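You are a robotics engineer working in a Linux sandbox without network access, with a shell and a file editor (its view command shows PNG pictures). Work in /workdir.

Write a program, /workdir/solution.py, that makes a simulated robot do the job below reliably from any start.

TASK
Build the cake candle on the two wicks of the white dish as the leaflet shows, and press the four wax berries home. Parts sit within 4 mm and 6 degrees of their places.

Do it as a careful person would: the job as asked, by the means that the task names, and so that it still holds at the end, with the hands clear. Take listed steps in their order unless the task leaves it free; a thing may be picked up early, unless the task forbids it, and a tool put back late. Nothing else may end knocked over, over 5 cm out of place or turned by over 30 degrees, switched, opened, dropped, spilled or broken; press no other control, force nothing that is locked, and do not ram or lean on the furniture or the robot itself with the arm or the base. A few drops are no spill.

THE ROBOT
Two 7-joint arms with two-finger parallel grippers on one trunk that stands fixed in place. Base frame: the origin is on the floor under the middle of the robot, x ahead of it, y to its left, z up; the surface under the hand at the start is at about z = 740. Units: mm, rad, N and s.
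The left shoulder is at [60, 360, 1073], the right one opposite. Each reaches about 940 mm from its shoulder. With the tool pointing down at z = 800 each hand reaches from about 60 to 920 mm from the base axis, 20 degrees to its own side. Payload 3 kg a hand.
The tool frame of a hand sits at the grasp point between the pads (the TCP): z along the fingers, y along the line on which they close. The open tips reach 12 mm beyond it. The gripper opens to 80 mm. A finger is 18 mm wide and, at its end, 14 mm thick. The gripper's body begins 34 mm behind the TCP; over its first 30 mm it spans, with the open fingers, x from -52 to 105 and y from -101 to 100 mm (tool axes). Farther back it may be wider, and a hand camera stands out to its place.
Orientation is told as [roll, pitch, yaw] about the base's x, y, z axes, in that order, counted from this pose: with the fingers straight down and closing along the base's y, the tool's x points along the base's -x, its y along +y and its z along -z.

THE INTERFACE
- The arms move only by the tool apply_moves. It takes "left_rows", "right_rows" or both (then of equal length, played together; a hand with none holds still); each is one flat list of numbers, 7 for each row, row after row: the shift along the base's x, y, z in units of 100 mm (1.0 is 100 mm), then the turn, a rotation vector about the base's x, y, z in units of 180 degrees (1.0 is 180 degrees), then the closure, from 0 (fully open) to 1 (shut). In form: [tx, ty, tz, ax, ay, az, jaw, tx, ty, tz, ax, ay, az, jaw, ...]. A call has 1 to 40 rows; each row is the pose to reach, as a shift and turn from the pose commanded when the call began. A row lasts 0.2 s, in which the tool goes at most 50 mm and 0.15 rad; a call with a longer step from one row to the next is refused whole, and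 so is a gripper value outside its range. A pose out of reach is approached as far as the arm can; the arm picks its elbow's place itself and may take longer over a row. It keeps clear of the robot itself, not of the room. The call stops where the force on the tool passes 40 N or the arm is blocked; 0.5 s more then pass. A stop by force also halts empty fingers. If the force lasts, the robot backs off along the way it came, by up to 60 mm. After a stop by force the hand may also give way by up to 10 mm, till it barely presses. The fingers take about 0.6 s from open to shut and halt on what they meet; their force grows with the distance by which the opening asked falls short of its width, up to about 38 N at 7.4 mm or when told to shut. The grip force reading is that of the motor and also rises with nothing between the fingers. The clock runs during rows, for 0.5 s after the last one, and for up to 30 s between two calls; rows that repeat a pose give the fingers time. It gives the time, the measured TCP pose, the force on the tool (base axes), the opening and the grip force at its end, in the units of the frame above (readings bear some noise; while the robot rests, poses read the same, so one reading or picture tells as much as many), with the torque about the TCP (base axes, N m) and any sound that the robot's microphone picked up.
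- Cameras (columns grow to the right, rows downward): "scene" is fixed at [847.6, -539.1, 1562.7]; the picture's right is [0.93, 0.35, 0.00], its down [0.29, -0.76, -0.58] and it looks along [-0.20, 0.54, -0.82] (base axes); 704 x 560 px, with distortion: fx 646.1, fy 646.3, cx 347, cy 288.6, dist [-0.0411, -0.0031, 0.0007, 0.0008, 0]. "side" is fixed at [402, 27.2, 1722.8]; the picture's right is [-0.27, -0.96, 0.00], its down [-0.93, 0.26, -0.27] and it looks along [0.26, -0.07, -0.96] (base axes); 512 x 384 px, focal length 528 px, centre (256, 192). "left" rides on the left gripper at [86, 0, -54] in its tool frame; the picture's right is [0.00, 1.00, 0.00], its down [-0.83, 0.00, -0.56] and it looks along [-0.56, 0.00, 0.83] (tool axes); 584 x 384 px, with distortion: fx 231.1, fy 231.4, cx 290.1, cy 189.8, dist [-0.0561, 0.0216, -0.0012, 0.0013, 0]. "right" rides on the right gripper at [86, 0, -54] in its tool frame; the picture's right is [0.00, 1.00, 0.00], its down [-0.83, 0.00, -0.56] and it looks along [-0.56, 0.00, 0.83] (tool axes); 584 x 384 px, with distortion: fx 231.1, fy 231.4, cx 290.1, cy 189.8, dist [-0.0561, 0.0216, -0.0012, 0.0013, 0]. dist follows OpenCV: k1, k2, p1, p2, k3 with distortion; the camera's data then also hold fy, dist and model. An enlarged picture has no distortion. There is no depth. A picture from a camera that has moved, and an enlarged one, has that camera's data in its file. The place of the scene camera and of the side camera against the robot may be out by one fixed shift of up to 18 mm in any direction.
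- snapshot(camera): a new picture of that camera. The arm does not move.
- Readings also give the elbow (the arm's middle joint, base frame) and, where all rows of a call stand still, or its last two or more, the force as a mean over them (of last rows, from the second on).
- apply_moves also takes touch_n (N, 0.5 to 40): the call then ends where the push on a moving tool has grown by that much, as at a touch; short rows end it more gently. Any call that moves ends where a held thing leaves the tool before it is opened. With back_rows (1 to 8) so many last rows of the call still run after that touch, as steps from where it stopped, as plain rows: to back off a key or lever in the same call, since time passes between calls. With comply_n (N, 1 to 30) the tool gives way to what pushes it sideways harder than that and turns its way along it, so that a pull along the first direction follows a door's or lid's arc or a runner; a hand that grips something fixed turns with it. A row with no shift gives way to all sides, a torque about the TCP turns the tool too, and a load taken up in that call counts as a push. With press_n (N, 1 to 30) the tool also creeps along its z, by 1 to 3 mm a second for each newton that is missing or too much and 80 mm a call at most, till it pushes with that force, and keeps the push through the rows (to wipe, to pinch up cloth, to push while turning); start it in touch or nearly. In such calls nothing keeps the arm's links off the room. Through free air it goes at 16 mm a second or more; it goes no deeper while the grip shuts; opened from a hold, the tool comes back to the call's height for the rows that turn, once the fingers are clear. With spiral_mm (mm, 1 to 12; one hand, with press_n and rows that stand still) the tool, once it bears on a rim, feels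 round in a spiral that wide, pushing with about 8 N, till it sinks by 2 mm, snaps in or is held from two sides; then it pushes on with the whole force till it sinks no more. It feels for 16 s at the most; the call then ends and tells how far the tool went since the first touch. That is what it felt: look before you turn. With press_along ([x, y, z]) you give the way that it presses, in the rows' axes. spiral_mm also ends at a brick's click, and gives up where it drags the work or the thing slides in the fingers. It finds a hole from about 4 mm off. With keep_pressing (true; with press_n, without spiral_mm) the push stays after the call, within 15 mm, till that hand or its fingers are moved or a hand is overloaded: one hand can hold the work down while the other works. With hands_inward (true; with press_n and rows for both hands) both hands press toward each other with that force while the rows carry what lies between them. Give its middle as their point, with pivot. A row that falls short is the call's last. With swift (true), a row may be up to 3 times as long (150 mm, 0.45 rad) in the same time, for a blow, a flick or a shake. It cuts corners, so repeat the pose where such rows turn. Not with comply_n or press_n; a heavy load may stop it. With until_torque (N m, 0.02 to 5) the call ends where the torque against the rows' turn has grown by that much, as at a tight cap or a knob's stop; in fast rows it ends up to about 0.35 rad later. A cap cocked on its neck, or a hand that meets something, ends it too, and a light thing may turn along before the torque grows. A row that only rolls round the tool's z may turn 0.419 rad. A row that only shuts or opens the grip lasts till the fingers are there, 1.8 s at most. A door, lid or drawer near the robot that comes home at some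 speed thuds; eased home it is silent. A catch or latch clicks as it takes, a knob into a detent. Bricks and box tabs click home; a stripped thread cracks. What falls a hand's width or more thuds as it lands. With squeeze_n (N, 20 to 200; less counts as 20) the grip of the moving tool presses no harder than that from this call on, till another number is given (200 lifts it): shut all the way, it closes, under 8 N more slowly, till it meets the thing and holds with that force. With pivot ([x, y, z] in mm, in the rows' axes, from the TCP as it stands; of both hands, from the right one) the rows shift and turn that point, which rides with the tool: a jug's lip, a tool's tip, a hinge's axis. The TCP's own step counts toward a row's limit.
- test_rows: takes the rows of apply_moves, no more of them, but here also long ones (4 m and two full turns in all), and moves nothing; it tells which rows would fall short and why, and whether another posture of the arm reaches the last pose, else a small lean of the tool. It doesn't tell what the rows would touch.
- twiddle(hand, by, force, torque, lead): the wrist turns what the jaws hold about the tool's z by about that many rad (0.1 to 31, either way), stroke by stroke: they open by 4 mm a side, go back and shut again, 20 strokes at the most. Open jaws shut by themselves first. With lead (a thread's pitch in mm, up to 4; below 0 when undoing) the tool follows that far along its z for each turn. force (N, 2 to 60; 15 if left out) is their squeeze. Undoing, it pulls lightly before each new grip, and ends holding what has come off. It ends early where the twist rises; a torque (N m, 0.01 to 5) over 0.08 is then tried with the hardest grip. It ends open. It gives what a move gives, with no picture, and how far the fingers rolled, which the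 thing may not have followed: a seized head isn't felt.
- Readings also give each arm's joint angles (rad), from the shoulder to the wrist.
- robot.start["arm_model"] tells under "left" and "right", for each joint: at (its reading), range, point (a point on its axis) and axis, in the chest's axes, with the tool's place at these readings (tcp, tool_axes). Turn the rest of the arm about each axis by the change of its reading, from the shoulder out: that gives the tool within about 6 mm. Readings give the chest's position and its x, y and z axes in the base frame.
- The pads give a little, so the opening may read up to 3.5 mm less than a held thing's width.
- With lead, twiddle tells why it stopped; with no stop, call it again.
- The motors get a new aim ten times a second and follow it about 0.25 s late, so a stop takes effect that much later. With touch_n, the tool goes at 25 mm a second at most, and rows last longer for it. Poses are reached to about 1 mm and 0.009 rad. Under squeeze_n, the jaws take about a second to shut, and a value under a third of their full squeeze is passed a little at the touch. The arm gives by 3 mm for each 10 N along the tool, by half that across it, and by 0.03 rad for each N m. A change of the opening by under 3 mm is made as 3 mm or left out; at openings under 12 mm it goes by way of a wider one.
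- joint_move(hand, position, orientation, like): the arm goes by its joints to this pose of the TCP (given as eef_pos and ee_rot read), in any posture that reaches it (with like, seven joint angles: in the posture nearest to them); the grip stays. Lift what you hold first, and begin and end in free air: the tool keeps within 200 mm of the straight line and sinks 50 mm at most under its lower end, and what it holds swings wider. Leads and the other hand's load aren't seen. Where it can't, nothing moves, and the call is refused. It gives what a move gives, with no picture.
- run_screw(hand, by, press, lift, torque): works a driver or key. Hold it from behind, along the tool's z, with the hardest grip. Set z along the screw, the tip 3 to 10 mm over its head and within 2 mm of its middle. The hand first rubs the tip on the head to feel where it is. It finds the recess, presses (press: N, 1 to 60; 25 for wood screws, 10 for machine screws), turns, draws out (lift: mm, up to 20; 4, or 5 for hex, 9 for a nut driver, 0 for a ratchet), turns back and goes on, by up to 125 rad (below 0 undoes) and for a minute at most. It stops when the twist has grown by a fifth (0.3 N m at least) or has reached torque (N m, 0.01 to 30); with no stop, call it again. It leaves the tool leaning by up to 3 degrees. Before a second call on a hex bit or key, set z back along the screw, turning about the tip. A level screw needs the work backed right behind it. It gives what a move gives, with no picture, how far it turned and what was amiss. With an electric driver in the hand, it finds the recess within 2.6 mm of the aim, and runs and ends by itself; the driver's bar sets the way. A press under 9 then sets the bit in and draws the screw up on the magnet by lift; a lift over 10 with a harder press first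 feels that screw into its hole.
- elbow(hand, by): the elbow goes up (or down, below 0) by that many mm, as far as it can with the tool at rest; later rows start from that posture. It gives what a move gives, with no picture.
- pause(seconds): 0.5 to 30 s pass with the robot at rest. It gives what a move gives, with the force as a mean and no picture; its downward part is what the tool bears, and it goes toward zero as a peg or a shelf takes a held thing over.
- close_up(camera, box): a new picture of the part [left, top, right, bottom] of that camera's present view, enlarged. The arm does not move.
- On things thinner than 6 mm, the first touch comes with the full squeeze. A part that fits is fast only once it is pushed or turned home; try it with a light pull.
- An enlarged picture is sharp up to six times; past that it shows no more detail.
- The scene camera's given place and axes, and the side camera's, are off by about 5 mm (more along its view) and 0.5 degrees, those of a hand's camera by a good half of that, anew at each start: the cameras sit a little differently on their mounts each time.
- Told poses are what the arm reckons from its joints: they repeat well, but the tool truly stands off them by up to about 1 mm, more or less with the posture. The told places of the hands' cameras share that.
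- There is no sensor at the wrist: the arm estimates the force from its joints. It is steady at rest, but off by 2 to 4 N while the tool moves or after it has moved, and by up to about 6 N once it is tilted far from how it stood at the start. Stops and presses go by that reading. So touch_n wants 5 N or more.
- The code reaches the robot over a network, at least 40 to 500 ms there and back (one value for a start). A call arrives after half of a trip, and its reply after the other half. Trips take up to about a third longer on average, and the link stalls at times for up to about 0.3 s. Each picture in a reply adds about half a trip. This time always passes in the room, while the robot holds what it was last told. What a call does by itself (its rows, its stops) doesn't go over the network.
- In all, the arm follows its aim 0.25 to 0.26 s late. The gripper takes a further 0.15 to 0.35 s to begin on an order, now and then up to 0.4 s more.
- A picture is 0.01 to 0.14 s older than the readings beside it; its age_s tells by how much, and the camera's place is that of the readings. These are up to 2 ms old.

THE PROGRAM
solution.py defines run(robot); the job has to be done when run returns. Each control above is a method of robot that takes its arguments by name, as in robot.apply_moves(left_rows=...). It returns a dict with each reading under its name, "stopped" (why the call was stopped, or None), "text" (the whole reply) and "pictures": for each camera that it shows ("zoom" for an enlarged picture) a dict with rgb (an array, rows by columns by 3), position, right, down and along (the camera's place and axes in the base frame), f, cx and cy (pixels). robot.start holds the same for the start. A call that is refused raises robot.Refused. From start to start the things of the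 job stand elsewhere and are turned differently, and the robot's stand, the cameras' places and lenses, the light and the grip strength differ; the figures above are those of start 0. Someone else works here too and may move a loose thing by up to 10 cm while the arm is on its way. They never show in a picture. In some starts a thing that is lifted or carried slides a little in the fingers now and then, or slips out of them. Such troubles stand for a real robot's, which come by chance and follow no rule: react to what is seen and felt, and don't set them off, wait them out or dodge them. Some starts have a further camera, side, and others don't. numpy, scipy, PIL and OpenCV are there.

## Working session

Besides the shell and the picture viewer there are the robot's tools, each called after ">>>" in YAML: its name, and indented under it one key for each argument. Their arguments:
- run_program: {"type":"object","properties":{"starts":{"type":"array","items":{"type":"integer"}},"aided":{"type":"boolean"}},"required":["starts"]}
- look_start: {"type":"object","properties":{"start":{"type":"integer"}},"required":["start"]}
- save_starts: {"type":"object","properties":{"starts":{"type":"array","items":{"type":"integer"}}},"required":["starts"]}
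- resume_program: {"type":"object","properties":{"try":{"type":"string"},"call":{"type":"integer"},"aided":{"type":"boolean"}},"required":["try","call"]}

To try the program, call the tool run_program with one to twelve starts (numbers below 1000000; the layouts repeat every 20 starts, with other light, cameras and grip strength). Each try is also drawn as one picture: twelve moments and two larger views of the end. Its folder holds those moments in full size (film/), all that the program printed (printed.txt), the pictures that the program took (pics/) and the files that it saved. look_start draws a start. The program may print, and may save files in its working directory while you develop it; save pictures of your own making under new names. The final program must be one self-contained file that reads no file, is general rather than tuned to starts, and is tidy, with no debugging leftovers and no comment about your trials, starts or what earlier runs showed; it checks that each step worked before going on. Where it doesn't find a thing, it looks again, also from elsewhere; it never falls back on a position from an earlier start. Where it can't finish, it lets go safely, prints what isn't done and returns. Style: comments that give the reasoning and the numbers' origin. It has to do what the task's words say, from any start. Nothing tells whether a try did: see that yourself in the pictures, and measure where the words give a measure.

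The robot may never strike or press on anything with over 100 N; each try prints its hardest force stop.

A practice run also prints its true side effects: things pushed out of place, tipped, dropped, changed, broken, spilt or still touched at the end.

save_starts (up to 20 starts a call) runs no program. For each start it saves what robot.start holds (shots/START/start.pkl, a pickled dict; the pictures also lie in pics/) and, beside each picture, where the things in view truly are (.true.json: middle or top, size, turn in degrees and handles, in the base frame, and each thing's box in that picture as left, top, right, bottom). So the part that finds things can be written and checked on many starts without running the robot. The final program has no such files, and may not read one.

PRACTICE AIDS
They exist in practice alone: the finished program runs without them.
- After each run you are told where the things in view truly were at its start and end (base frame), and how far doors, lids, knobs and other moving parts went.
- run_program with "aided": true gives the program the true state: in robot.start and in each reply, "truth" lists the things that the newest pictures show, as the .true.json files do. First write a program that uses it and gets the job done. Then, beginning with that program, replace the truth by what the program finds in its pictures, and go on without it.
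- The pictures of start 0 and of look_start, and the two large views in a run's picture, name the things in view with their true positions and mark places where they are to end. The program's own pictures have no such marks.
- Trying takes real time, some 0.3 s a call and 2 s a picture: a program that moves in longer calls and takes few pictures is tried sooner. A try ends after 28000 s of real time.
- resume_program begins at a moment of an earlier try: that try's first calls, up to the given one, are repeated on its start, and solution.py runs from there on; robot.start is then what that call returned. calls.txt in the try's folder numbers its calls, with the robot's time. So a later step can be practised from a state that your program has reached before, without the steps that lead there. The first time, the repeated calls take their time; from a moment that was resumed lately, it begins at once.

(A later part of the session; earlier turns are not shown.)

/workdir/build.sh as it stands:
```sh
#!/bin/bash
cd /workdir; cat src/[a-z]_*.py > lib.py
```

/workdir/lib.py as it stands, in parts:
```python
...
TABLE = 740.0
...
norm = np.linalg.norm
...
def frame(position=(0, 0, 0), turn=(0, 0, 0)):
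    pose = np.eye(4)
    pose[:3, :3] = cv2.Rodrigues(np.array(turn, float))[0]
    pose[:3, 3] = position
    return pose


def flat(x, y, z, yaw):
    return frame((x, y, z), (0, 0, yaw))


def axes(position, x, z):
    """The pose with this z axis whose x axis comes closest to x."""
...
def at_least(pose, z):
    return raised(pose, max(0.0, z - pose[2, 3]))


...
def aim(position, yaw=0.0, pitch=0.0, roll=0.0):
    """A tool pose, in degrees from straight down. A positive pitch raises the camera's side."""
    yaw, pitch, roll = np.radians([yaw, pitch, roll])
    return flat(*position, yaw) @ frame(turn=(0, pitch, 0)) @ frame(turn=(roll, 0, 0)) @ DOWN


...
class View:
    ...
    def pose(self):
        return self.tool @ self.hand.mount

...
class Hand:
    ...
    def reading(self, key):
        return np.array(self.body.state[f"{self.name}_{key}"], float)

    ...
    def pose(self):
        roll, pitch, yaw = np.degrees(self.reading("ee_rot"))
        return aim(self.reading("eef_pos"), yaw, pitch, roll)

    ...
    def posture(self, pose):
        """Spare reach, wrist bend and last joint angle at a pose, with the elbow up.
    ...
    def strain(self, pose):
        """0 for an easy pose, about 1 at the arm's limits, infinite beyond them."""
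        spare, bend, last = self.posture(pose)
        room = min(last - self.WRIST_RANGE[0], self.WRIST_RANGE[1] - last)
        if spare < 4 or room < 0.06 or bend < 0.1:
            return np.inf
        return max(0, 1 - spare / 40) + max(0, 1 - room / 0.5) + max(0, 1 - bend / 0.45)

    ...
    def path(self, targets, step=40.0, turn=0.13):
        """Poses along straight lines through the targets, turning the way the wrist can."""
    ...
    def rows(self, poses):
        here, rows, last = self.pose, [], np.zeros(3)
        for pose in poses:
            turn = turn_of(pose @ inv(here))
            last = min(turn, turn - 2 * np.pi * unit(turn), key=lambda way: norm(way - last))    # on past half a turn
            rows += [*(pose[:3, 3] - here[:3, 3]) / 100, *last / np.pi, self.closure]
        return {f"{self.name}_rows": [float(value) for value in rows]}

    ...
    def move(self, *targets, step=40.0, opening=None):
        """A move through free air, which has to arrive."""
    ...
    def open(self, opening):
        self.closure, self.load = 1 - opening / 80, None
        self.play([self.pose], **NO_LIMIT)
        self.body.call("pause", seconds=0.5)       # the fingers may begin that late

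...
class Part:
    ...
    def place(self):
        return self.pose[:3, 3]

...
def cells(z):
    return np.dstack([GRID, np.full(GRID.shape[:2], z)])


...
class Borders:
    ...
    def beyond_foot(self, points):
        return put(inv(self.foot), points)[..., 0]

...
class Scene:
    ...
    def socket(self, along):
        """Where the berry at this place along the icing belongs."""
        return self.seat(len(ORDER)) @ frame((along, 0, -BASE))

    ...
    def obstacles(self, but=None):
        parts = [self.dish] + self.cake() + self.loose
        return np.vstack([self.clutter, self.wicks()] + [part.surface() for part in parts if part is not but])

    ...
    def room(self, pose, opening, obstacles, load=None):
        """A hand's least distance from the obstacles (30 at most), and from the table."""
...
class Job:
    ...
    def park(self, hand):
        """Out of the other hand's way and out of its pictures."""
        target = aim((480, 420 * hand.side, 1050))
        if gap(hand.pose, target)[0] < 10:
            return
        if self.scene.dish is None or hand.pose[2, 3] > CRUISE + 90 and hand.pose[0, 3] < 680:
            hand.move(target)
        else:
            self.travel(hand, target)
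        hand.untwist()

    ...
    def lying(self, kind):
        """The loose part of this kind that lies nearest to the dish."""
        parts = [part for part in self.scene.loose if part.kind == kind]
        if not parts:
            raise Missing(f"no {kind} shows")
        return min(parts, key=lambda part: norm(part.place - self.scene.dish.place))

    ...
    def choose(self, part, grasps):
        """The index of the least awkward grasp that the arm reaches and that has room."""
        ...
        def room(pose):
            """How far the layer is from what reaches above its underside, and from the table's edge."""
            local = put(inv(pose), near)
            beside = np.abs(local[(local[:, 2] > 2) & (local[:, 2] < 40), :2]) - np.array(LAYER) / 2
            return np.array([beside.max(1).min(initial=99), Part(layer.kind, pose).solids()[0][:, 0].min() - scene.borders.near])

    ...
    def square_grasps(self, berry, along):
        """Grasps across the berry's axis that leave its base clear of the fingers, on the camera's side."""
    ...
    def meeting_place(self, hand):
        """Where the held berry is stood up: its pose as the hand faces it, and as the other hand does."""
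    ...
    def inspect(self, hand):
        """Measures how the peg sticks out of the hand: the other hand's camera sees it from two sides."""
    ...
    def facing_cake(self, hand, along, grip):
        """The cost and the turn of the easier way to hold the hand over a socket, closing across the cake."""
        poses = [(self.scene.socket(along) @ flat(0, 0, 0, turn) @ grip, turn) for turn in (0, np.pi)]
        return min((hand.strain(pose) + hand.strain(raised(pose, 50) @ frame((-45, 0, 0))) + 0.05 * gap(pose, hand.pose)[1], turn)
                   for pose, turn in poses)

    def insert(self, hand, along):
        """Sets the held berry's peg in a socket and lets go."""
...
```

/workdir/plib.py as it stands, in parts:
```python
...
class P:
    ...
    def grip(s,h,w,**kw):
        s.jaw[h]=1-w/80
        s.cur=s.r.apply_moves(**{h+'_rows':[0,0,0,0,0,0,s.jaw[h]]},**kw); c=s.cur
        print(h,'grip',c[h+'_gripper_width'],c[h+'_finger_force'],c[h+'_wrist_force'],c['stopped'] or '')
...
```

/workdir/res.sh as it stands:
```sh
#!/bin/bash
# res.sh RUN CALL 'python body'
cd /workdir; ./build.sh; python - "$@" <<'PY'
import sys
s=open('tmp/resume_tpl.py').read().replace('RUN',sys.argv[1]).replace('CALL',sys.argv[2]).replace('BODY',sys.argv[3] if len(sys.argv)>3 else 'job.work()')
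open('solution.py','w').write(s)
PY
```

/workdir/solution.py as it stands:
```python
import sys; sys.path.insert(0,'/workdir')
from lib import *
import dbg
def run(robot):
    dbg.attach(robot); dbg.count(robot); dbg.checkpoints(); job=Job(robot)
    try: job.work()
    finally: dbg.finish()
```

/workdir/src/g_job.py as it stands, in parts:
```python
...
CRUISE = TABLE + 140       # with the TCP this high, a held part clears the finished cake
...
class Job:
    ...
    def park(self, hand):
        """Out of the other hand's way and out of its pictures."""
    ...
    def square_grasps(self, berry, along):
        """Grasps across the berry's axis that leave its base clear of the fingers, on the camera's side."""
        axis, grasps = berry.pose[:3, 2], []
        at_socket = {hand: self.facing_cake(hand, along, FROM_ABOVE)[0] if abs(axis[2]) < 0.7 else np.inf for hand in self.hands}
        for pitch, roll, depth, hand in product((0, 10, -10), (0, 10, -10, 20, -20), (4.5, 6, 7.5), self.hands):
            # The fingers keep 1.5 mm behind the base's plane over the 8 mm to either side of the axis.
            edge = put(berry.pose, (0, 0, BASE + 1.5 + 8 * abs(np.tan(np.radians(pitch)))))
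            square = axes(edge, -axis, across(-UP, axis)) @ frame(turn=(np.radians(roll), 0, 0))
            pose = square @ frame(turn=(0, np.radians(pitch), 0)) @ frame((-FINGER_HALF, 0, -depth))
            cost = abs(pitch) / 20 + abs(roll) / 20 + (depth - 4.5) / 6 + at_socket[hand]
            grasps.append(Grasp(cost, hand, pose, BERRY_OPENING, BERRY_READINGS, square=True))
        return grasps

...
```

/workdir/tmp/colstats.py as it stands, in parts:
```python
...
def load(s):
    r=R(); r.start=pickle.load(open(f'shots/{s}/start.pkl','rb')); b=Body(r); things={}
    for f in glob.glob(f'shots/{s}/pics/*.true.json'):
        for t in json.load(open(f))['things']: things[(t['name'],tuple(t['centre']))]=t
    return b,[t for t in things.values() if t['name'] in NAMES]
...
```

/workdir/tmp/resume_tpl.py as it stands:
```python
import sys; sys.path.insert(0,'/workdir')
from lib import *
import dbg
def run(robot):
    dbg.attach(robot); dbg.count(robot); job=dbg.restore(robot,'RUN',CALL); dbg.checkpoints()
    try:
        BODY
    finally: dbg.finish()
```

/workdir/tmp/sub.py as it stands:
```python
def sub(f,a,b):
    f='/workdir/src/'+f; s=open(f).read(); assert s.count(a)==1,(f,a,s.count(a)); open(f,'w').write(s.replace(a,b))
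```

```bash
cd /workdir; cat > tmp/t_meet.py <<'E'
import glob,re,pickle,sys,time; sys.path.insert(0,'/workdir')
from lib import *
import lib
for f in sorted(glob.glob('runs/071*/notes.txt')):
    run=f.split('/')[1]; out=[]
    for l in open(f):
        if '>> stand_up' in l:
            c=int(l.split()[1][1:]); job=pickle.load(open(f'runs/{run}/state_{c}.pkl','rb'))
            hand=job.hands[l.split()[-1]=='right']; b=hand.load; b.pose=axes(b.place,(0,0,1),b.pose[:3,2])
            t=time.time(); mine,_=job.meeting_place(hand); out.append((mine[:3,3]-(0,0,TABLE)).astype(int).tolist())
    print(run,'near',int(job.scene.borders.near),'foot',int(job.scene.borders.foot[0,3]),'dish',job.scene.dish.place[:2].astype(int),out,round(time.time()-t,1))
E
timeout 500 python tmp/t_meet.py
```

```text
071_start144 near 399 foot 867 dish [649 -21] [[580, -40, 160], [560, 40, 160], [580, -40, 160], [580, 0, 160]] 0.2
071_start145 near 399 foot 879 dish [636 -58] [[560, -80, 160], [560, -80, 160], [560, -80, 160], [560, -80, 160], [580, -120, 160]] 0.9
071_start146 near 348 foot 801 dish [611 117] [[660, -80, 160], [480, 0, 160], [540, -40, 160], [560, 0, 160]] 0.2
071_start147 near 396 foot 882 dish [648 134] [[520, 0, 160], [600, 0, 160], [580, -40, 160], [600, 0, 160]] 0.1
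071_start148 near 348 foot 768 dish [589  64] [[480, -120, 160], [660, -40, 160], [480, -120, 160], [480, -120, 160], [480, -120, 160]] 1.5
071_start149 near 396 foot 852 dish [ 527 -181] [[660, 0, 160], [660, 0, 160], [660, 0, 160], [660, 0, 160]] 0.0
071_start150 near 348 foot 825 dish [600  45] [[480, 0, 160], [480, 0, 160], [520, 40, 160]] 0.9
071_start151 near 348 foot 792 dish [602 -99] [[520, -120, 160], [520, -120, 160], [540, 0, 190], [480, 0, 160]] 1.0
071_start152 near 450 foot 912 dish [700  57] [[640, 0, 160], [640, 0, 160], [640, 0, 160], [640, 0, 160]] 0.0
071_start153 near 348 foot 822 dish [593  49] [[660, -40, 160], [500, 40, 160], [660, -40, 160], [520, 0, 160]] 0.4
071_start154 near 396 foot 822 dish [634  34] [[580, 80, 160], [560, 0, 160], [560, 40, 160], [560, 0, 160]] 0.3
071_start155 near 348 foot 783 dish [560 -32] [[660, 0, 190], [660, 0, 190], [640, -80, 160], [640, -80, 160]] 0.4
```

```bash
cd /workdir; for d in runs/071_* runs/067_* runs/059_*; do echo -n "$(basename $d) sq=$(grep -c 'grasp.*True' $d/notes.txt) body=$(grep -A1 -E 'measure (black|straw)' $d/notes.txt | grep -c 'grasp.*False') meet=$(grep -c 'CANNOT.*other arm' $d/notes.txt) other=$(grep CANNOT $d/notes.txt | grep -vc 'other arm'); "; done; echo; cat runs/07[1]_*/notes.txt runs/067_*/notes.txt runs/059_*/notes.txt | grep CANNOT | sed -E 's/.*\(row [0-9]+: ([^;]*);.*/\1/' | sort | uniq -c
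```

```text
071_start144 sq=4 body=2 meet=0 other=0; 071_start145 sq=5 body=1 meet=0 other=0; 071_start146 sq=4 body=1 meet=0 other=0; 071_start147 sq=4 body=1 meet=32 other=0; 071_start148 sq=5 body=4 meet=1 other=0; 071_start149 sq=4 body=2 meet=0 other=0; 071_start150 sq=4 body=3 meet=5 other=0; 071_start151 sq=4 body=2 meet=0 other=0; 071_start152 sq=4 body=3 meet=0 other=0; 071_start153 sq=4 body=0 meet=0 other=0; 071_start154 sq=4 body=2 meet=0 other=2; 071_start155 sq=4 body=1 meet=0 other=0; 067_start137 sq=4 body=2 meet=0 other=0; 067_start142 sq=4 body=3 meet=0 other=0; 067_start221 sq=4 body=2 meet=0 other=0; 067_start241 sq=5 body=3 meet=0 other=0; 067_start246 sq=4 body=1 meet=0 other=0; 067_start278 sq=4 body=4 meet=0 other=0; 067_start310 sq=4 body=3 meet=5 other=0; 067_start312 sq=0 body=0 meet=0 other=0; 067_start321 sq=4 body=3 meet=0 other=0; 067_start336 sq=4 body=2 meet=0 other=0; 059_start132 sq=4 body=5 meet=0 other=0; 059_start133 sq=4 body=0 meet=0 other=0; 059_start134 sq=4 body=2 meet=0 other=3; 059_start135 sq=4 body=1 meet=0 other=0; 059_start136 sq=4 body=2 meet=0 other=0; 059_start137 sq=0 body=0 meet=0 other=0; 059_start138 sq=4 body=4 meet=0 other=0; 059_start139 sq=4 body=1 meet=0 other=0; 059_start140 sq=4 body=4 meet=0 other=0; 059_start141 sq=5 body=3 meet=0 other=0; 059_start142 sq=0 body=0 meet=0 other=0; 059_start143 sq=4 body=1 meet=0 other=0; 
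      5 the arm is stretched
     43 the arm would meet the other arm
```

View /workdir/runs/071_start150/film.png

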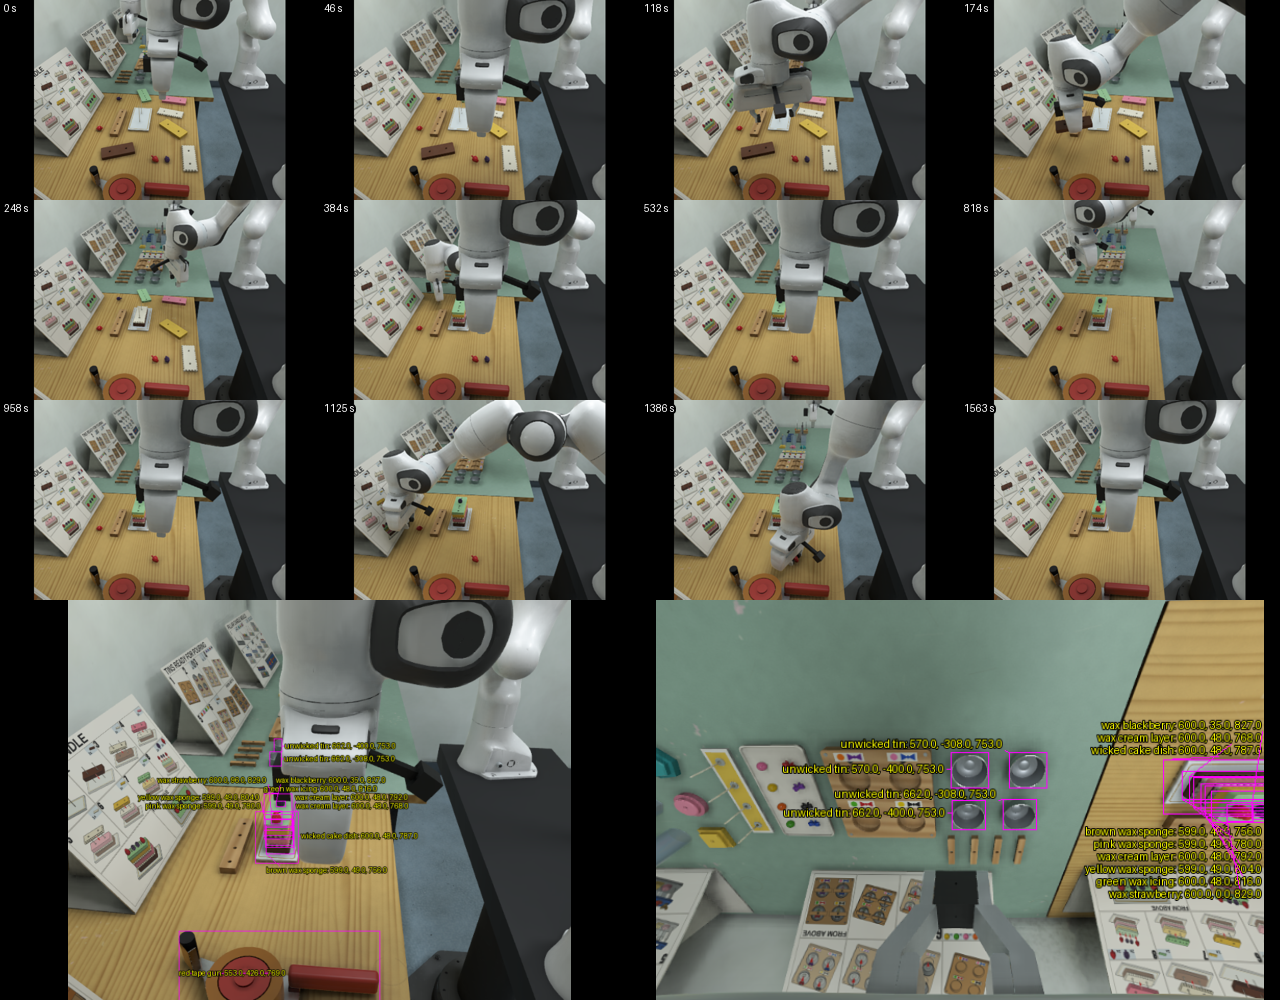

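```bash
cd /workdir; python - <<'E'
import pickle,glob,numpy as np
P=[]
for f in glob.glob('shots/*/start.pkl'):
    s=pickle.load(open(f,'rb'))
    for c in('scene','side'):
        if c in s['pictures']: P.append(s['pictures'][c]['position'])
P=np.array(P); print(len(P),P.min(0),P.max(0))
for side in (1,-1):
    arm=np.vstack([np.linspace((450,560*side,1050),(450,560*side,1300),10),np.linspace((450,560*side,1300),(120,400*side,1390),10)])
    d=np.linalg.norm(P[:,None]-arm,axis=2).min(1); k=np.argsort(d)[:2]; print(side,d[k].round(),P[k].round())
E
grep -B7 -A1 TROUBLE runs/067_start241/notes.txt | cut -c1-200; grep -E '>> (insert|stand_up)' runs/067_start241/notes.txt
```

```text
360 [ -331.4 -1429.5  1318.1] [1018.6 1678.  2318.7]
1 [63. 81.] [[ 253.  521. 1386.]
 [ 160.  506. 1350.]]
-1 [36. 78.] [[ 365. -554. 1336.]
 [ 338. -564. 1383.]]
35 c248 slot 8.40 0.00
37 c257 sight left [620.9 -80.1 898.4] [-0.05 -0.02 1.00] 0.91
37 c257 rests [-16.5 1.24 2.82]
37 c263 taken 17.8 21.6
37 c266 >> insert left -13.0
40 c278 inspect [0.52 -0.08 6.08] [1.00 -0.02 5.51] [0.07 -0.03 -1.00] [-0.09 0.51 22.3] 0.72
40 c282 untwist right [-0.04 -0.35 -0.10 2.50 -0.04 0.98 -0.11] None
40 c282 TROUBLE the left hand has no free way
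50 c320 leaflet 927.0 -0.03 0.00
33 c231 >> stand_up left
37 c266 >> insert left -13.0
56 c372 >> stand_up right
60 c407 >> insert right -13.0
69 c467 >> stand_up right
73 c506 >> insert right 13.0
84 c594 >> stand_up right
88 c627 >> insert right -48.0
97 c687 >> stand_up right
101 c732 >> insert right 48.0
```

```bash
cd /workdir; ./res.sh 067_start241 266 'exec(open("/workdir/tmp/body_way.py").read(),globals()|locals())'; cat > tmp/body_way.py <<'E'
hand=job.hands[0]
job.inspect(hand)
scene=job.scene; grip=inv(hand.load.pose); along=-13.0
print(job.facing_cake(hand,along,grip))
turn=flat(0,0,0,job.facing_cake(hand,along,grip)[1])
target=at_least(scene.socket(along)@turn@grip@frame((-45,0,0)),CRUISE)
print(hand.pose.round(2),target.round(2),hand.reading('joint angles'))
obs=scene.obstacles()
for z in CRUISE+np.array([0,40,100]):
    route=[at_least(p,z) for p in (hand.pose,target)]
    print(z,[(p[:3,3].round().tolist(),round(min(scene.room(p,hand.opening,obs,hand.load)),1),round(float(hand.strain(p)),2),np.round(hand.posture(p),2).tolist()) for p in hand.path(route,25)][::2])
    try: print(robot.test_rows(**hand.rows(hand.path(route,150,0.7)))['text'][:200])
    except robot.Refused as e: print('refused',e)
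E
```

```text
(no output)
```

>>> resume_program:
  try: "067_start241"
  call: 266

```text
start 241: the program ran to its end; ended at 394 s after 19 calls; force stops 0; side effects: cc berry2 is still touched; picture: runs/072_start241/film.png
truly, at the start (base frame, mm): wicked cake dish middle [691.0, -63.0, 787.0], turned -86.0 degrees; brown wax sponge middle [783.0, 109.0, 747.0], turned -153.0 degrees; wax cream layer middle [558.0, -184.0, 745.0], turned 162.0 degrees; pink wax sponge middle [504.0, -310.0, 747.0], turned -127.0 degrees; wax cream layer middle [533.0, -52.0, 745.0], turned 136.0 degrees; yellow wax sponge middle [543.0, 92.0, 747.0], turned 36.0 degrees; green wax icing middle [817.0, -283.0, 746.0], turned -61.0 degrees; wax strawberry middle [676.0, -185.0, 750.0], turned 92.0 degrees; wax blackberry middle [860.0, -16.0, 749.0], turned 172.0 degrees; wax blackberry middle [617.0, -117.0, 749.0], turned 67.0 degrees; wax strawberry middle [695.0, -276.0, 750.0], turned -172.0 degrees; red tape gun middle [654.0, 275.0, 769.0], turned 0.0 degrees; unwicked tin middle [670.0, -458.0, 753.0], turned -90.0 degrees; brown carton right wall middle [620.0, 455.0, 744.0], turned to 2.0 degrees (shut 90.0, open 0.0); unwicked tin middle [670.0, -550.0, 753.0], turned -90.0 degrees; brown carton right bottom flap middle [540.0, 455.0, 744.0], turned to -0.0 degrees (shut 90.0, open 0.0)
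truly, at the end (base frame, mm): wicked cake dish middle [691.0, -62.0, 787.0], turned -86.0 degrees; brown wax sponge middle [691.0, -61.0, 756.0], turned 93.0 degrees; wax cream layer middle [692.0, -61.0, 792.0], turned -86.0 degrees; pink wax sponge middle [692.0, -62.0, 780.0], turned -87.0 degrees; wax cream layer middle [692.0, -61.0, 768.0], turned 93.0 degrees; yellow wax sponge middle [692.0, -62.0, 804.0], turned 94.0 degrees; green wax icing middle [692.0, -62.0, 816.0], turned -87.0 degrees; wax strawberry middle [676.0, -185.0, 750.0], turned 92.0 degrees; wax blackberry middle [860.0, -16.0, 749.0], turned 172.0 degrees; wax blackberry middle [621.0, -81.0, 876.0], turned 65.0 degrees; wax strawberry middle [695.0, -276.0, 750.0], turned -172.0 degrees; berry block middle [790.0, -65.0, 748.0], turned -90.0 degrees; unwicked tin middle [670.0, -458.0, 753.0], turned -90.0 degrees; unwicked tin middle [670.0, -550.0, 753.0], turned -90.0 degrees; red tape gun middle [654.0, 275.0, 769.0], turned 0.0 degrees; cake candle leaflet middle [1021.0, 2.0, 873.0], turned -89.0 degrees
truly, parts that move: brown carton right wall turns from 90 (shut) to 0 (open) degrees: 2 at the start, 2 to 2 on the way, 2 at the end; brown carton right bottom flap turns from 90 (shut) to 0 (open) degrees: -0 at the start, -0 to -0 on the way, -0 at the end; brown carton back bottom flap turns from 90 (shut) to 0 (open) degrees: 0 at the start, 0 to 0 on the way, 0 at the end; brown carton back wall turns from 90 (shut) to 0 (open) degrees: 178 at the start, 178 to 178 on the way, 178 at the end; brown carton right top flap turns from 90 (shut) to 0 (open) degrees: -0 at the start, -0 to -0 on the way, -0 at the end
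(np.float64(inf), 0)
[[ 7.700e-01  6.400e-01 -0.000e+00  6.207e+02]
 [ 6.400e-01 -7.700e-01  0.000e+00 -8.100e+01]
 [-0.000e+00 -0.000e+00 -1.000e+00  8.849e+02]
 [ 0.000e+00  0.000e+00  0.000e+00  1.000e+00]] [[-7.0000e-02  1.0000e+00 -4.0000e-02  6.9581e+02]
 [ 1.0000e+00  7.0000e-02  3.0000e-02 -1.2073e+02]
 [ 3.0000e-02 -3.0000e-02 -1.0000e+00  8.8000e+02]
 [ 0.0000e+00  0.0000e+00  0.0000e+00  1.0000e+00]] [ 0.574  0.717  0.117  1.503 -0.094  0.929 -1.728]
880.0 [([621.0, -81.0, 885.0], np.float64(30.0), 0.0, [92.87, 0.93, -1.78]), ([639.0, -91.0, 884.0], np.float64(30.0), 0.0, [70.41, 0.99, -1.55]), ([658.0, -101.0, 882.0], np.float64(30.0), 0.0, [47.34, 1.07, -1.31]), ([677.0, -111.0, 881.0], np.float64(26.3), 0.4, [23.94, 1.18, -1.08]), ([696.0, -121.0, 880.0], np.float64(29.0), inf, [0.59, 1.37, -0.86])]
every row is in reach
920.0 [([621.0, -81.0, 902.0], np.float64(30.0), 0.0, [92.09, 0.96, -1.78]), ([630.0, -86.0, 920.0], np.float64(30.0), 0.0, [79.69, 1.02, -1.66]), ([649.0, -96.0, 920.0], np.float64(30.0), 0.0, [56.88, 1.09, -1.43]), ([668.0, -106.0, 920.0], np.float64(30.0), 0.16, [33.59, 1.19, -1.2]), ([686.0, -116.0, 920.0], np.float64(30.0), 0.75, [10.15, 1.32, -0.97])]
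every row is in reach
980.0 [([621.0, -81.0, 909.0], np.float64(30.0), 0.0, [91.69, 0.97, -1.78]), ([621.0, -81.0, 956.0], np.float64(30.0), 0.0, [86.66, 1.06, -1.78]), ([630.0, -86.0, 980.0], np.float64(30.0), 0.0, [71.81, 1.13, -1.66]), ([649.0, -96.0, 980.0], np.float64(30.0), 0.0, [49.2, 1.21, -1.43]), ([668.0, -106.0, 980.0], np.float64(30.0), 0.35, [26.08, 1.31, -1.2]), ([686.0, -116.0, 980.0], np.float64(30.0), inf, [2.81, 1.47, -0.97])]
left hand would fall short: row 3 (row 3: the arm is stretched; short by 7.0 mm and 0.052 rad; no clear posture reaches the last pose from here; it does with the tool turned by [0.035, -0.524, -0.017]
```

```bash
cd /workdir; python - <<'E'
import sys; sys.path.insert(0,'tmp')
from sub import sub
sub('g_job.py','''        for pitch, roll, depth, hand in product((0, 10, -10), (0, 10, -10, 20, -20), (4.5, 6, 7.5), self.hands):
''','''        # A hand that only just reaches the socket does so no longer with the berry a little askew in it.
        at_socket = {hand: cost + 3 * (cost > max(0.6, min(at_socket.values()))) for hand, cost in at_socket.items()}
        for pitch, roll, depth, hand in product((0, 10, -10), (0, 10, -10, 20, -20), (4.5, 6, 7.5), self.hands):
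''')
E
./res.sh 071_start150 323 'exec(open("/workdir/tmp/body_park.py").read(),globals()|locals())'; cat > tmp/body_park.py <<'E'
left,right=job.hands
job.park(right); job.park(left)
right.move(aim((520,0,950)))
for p in ((480,420,1050),(480,500,1050),(440,540,1050),(400,600,1050),(340,600,1050)):
    left.move(aim(p)); n=0;bad=[]
    for x,y,yaw in product((430,520,610),(280,340),(0,60,120,180)):
        t=aim((x,y,760),yaw)
        if np.isfinite(right.strain(t)+right.strain(at_least(t,CRUISE))):
            n+=1; txt=robot.test_rows(**right.rows(right.path([at_least(t,CRUISE),t],150,0.7)))['text']
            if 'other arm' in txt: bad.append((x,y,yaw))
    print(p,left.reading('joint angles').round(2),left.first_angles.round(2),n,len(bad),bad[:6])
E
```

```text
(no output)
```

>>> resume_program:
  try: "071_start150"
  call: 323

```text
start 150: the program ran to its end; ended at 518 s after 69 calls; force stops 0; side effects: none; picture: runs/073_start150/film.png
truly, at the start (base frame, mm): wicked cake dish middle [599.0, 48.0, 787.0], turned -89.0 degrees; brown wax sponge middle [653.0, 251.0, 747.0], turned 21.0 degrees; wax cream layer middle [469.0, -6.0, 745.0], turned 167.0 degrees; pink wax sponge middle [453.0, -112.0, 747.0], turned -8.0 degrees; wax cream layer middle [392.0, 258.0, 745.0], turned -87.0 degrees; yellow wax sponge middle [454.0, 107.0, 747.0], turned -42.0 degrees; green wax icing middle [613.0, -148.0, 746.0], turned 112.0 degrees; wax strawberry middle [760.0, 137.0, 750.0], turned 62.0 degrees; wax blackberry middle [471.0, 275.0, 749.0], turned -74.0 degrees; wax blackberry middle [735.0, -101.0, 749.0], turned -159.0 degrees; wax strawberry middle [514.0, 278.0, 750.0], turned -159.0 degrees; red tape gun middle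 [553.0, 426.0, 769.0], turned 0.0 degrees; unwicked tin middle [662.0, -308.0, 753.0], turned -90.0 degrees; unwicked tin middle [570.0, -308.0, 753.0], turned -90.0 degrees; wick bar middle [767.0, -288.0, 745.0], turned 0.0 degrees; wick bar middle [767.0, -336.0, 745.0], turned 0.0 degrees
truly, at the end (base frame, mm): wicked cake dish middle [600.0, 48.0, 787.0], turned -89.0 degrees; brown wax sponge middle [599.0, 49.0, 756.0], turned -89.0 degrees; wax cream layer middle [600.0, 48.0, 768.0], turned -90.0 degrees; pink wax sponge middle [599.0, 49.0, 780.0], turned 90.0 degrees; wax cream layer middle [600.0, 48.0, 792.0], turned -90.0 degrees; yellow wax sponge middle [599.0, 48.0, 804.0], turned -90.0 degrees; green wax icing middle [600.0, 47.0, 816.0], turned 91.0 degrees; wax strawberry middle [760.0, 137.0, 750.0], turned 62.0 degrees; wax blackberry middle [471.0, 275.0, 749.0], turned -74.0 degrees; wax blackberry middle [600.0, 34.0, 827.0], turned -88.0 degrees; wax strawberry middle [514.0, 278.0, 750.0], turned -159.0 degrees; berry block middle [690.0, 85.0, 748.0], turned -90.0 degrees; brown carton back bottom flap middle [436.0, 635.0, 750.0], turned to 0.0 degrees (shut 90.0, open 0.0); brown carton right bottom flap middle [440.0, 605.0, 744.0], turned to -0.0 degrees (shut 90.0, open 0.0); brown carton back wall middle [520.0, 635.0, 750.0], turned to 178.0 degrees (shut 90.0, open 0.0); brown carton right wall middle [520.0, 605.0, 744.0], turned to 2.0 degrees (shut 90.0, open 0.0)
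truly, parts that move: brown carton right wall turns from 90 (shut) to 0 (open) degrees: 2 at the start, 2 to 2 on the way, 2 at the end; brown carton right bottom flap turns from 90 (shut) to 0 (open) degrees: -0 at the start, -0 to -0 on the way, -0 at the end; brown carton back wall turns from 90 (shut) to 0 (open) degrees: 178 at the start, 178 to 178 on the way, 178 at the end; brown carton back bottom flap turns from 90 (shut) to 0 (open) degrees: 0 at the start, 0 to 0 on the way, 0 at the end
(480, 420, 1050) [ 0.18 -0.36 -0.31  2.49 -0.13  1.   -0.04] [ 0.07 -0.3   0.12  2.47  0.04  0.97  0.16] 12 4 [(430, 340, 0), (430, 340, 60), (430, 340, 120), (430, 340, 180)]
(480, 500, 1050) [ 0.12 -0.32 -0.42  2.44 -0.15  1.   -0.21] [ 0.07 -0.3   0.12  2.47  0.04  0.97  0.16] 12 0 []
(440, 540, 1050) [ 0.05 -0.4  -0.47  2.51 -0.22  1.   -0.27] [ 0.07 -0.3   0.12  2.47  0.04  0.97  0.16] 12 0 []
(400, 600, 1050) [-0.03 -0.44 -0.56  2.51 -0.26  1.03 -0.4 ] [ 0.07 -0.3   0.12  2.47  0.04  0.97  0.16] 12 0 []
(340, 600, 1050) [-0.13 -0.62 -0.55  2.64 -0.35  1.08 -0.42] [ 0.07 -0.3   0.12  2.47  0.04  0.97  0.16] 12 0 []
```

```bash
cd /workdir; python - <<'E'
import sys; sys.path.insert(0,'tmp')
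from sub import sub
sub('g_job.py','target = aim((480, 420 * hand.side, 1050))','target = aim((440, 540 * hand.side, 1050))')
E
./build.sh; cat > tmp/t_spots.py <<'E'
import glob,re,pickle,sys,time; sys.path.insert(0,'/workdir')
from lib import *
import lib, dbg
def spots(self,radius,w):
    obstacles = self.obstacles()
    spots = cells(TABLE)[::5, ::5].reshape(-1, 3)
    spots = spots[(spots[:, 0] > self.borders.near + 60) & (self.borders.beyond_foot(spots) < -100) & (np.abs(spots[:, 1]) < 300), :2]
    to_any = KDTree(obstacles[:, :2]).query(spots)[0]
    to_tall = KDTree(obstacles[obstacles[:, 2] > TABLE + 30, :2]).query(spots)[0]
    merit = np.minimum(to_any, radius + 35) + 0.4 * np.minimum(to_tall, 140) - 0.04 * norm(spots - (550, 0), axis=1)+w*np.minimum(spots[:,0]-self.borders.near,180)
    return [spots[k] for k in np.argsort(-merit) if to_any[k] > radius]
class R:
    class Refused(Exception): pass
    def test_rows(s,**k): return {'text':'in reach'}
lib.Job.park=lambda s,h:None
tot={}
for f in sorted(glob.glob('runs/071*/notes.txt')+glob.glob('runs/059_start1[34][6890-3]/notes.txt'))[int(sys.argv[1])::2]:
    run=f.split('/')[1]
    l=[l for l in open(f) if '>> add_berry' in l]
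    if not l: continue
    l=l[1]; c=int(l.split()[1][1:]); job=pickle.load(open(f'runs/{run}/state_{c}.pkl','rb')); job.body.robot=R()
    b=job.lying('blackberry'); job.scene.loose.remove(b); out=[]
    for w in (0,0.2):
        s=spots(job.scene,24,w)[0]; ok=0
        for h in range(0,360,30):
            p=Part('blackberry',flat(*s,749.2,np.radians(h))@frame(turn=(0,np.radians(87),0)))
            g=job.square_grasps(p,13.0)
            try: i=job.choose(p,g); gg=g[i]; ok+=gg.cost+gg.hand.strain(gg.pose)+gg.hand.strain(at_least(gg.pose,CRUISE))<3.5
            except NoRoom: pass
        out.append((s.astype(int).tolist(),int(s[0]-job.scene.borders.near),int(ok))); tot[w]=tot.get(w,0)+ok
    print(run,job.scene.dish.place[:2].astype(int),out,flush=True)
print(tot)
E
(timeout 540 python tmp/t_spots.py 0 > tmp/o0.txt 2>&1 &  timeout 540 python tmp/t_spots.py 1 > tmp/o1.txt 2>&1; wait); cat tmp/o0.txt tmp/o1.txt
```

```text
059_start132 [698  57] [([540, 0], 93, 11), ([630, -135], 183, 11)]
059_start136 [460  60] [([555, -105], 207, 12), ([555, -105], 207, 12)]
059_start139 [646   7] [([480, 15], 81, 12), ([585, -195], 186, 12)]
059_start141 [690 -60] [([525, -60], 78, 12), ([615, -255], 168, 11)]
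059_start143 [603  76] [([450, -45], 102, 12), ([540, -120], 192, 12)]
071_start145 [637 -56] [([465, 0], 66, 12), ([690, 135], 291, 11)]
071_start147 [649 134] [([525, -30], 129, 11), ([585, -60], 189, 11)]
071_start149 [ 527 -182] [([555, 30], 159, 12), ([585, 15], 189, 12)]
071_start151 [601 -97] [([510, 90], 162, 12), ([525, 90], 177, 12)]
071_start153 [593  48] [([435, -60], 87, 12), ([555, -165], 207, 12)]
071_start155 [561 -33] [([465, -195], 117, 12), ([660, -210], 312, 11)]
{0: np.int64(130), 0.2: np.int64(127)}
059_start133 [595  47] [([435, -60], 87, 12), ([555, -165], 207, 12)]
059_start138 [589  59] [([435, -60], 87, 12), ([660, -135], 312, 12)]
059_start140 [635 -16] [([465, 0], 66, 12), ([585, -225], 186, 12)]
071_start144 [648 -20] [([480, 0], 81, 12), ([585, -225], 186, 12)]
071_start146 [610 117] [([465, -15], 117, 12), ([570, -90], 222, 12)]
071_start148 [588  64] [([435, -45], 87, 12), ([630, -150], 282, 12)]
071_start150 [600  46] [([435, 0], 87, 12), ([525, -150], 177, 12)]
071_start152 [700  57] [([540, 0], 90, 11), ([630, -135], 180, 11)]
071_start154 [634  34] [([465, 0], 69, 12), ([585, -165], 189, 12)]
{0: np.int64(107), 0.2: np.int64(107)}
```

```bash
cd /workdir; python - <<'E'
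import sys; sys.path.insert(0,'tmp')
from sub import sub
sub('f_scene.py','''        return [spots[k] for k in np.argsort(-merit) if to_any[k] > radius]''','''        merit += 0.2 * np.minimum(spots[:, 0] - self.borders.near, 180)       # a berry that slips may bounce 100 mm
        return [spots[k] for k in np.argsort(-merit) if to_any[k] > radius]''')
E
./build.sh; cp tmp/full.py solution.py; rm -rf runs/0[0-3]*/pics runs/0[0-3]*/log.pkl; df -h /workdir | tail -1
```

```text
/dev/vda        252G   30G   52G  36% /
```

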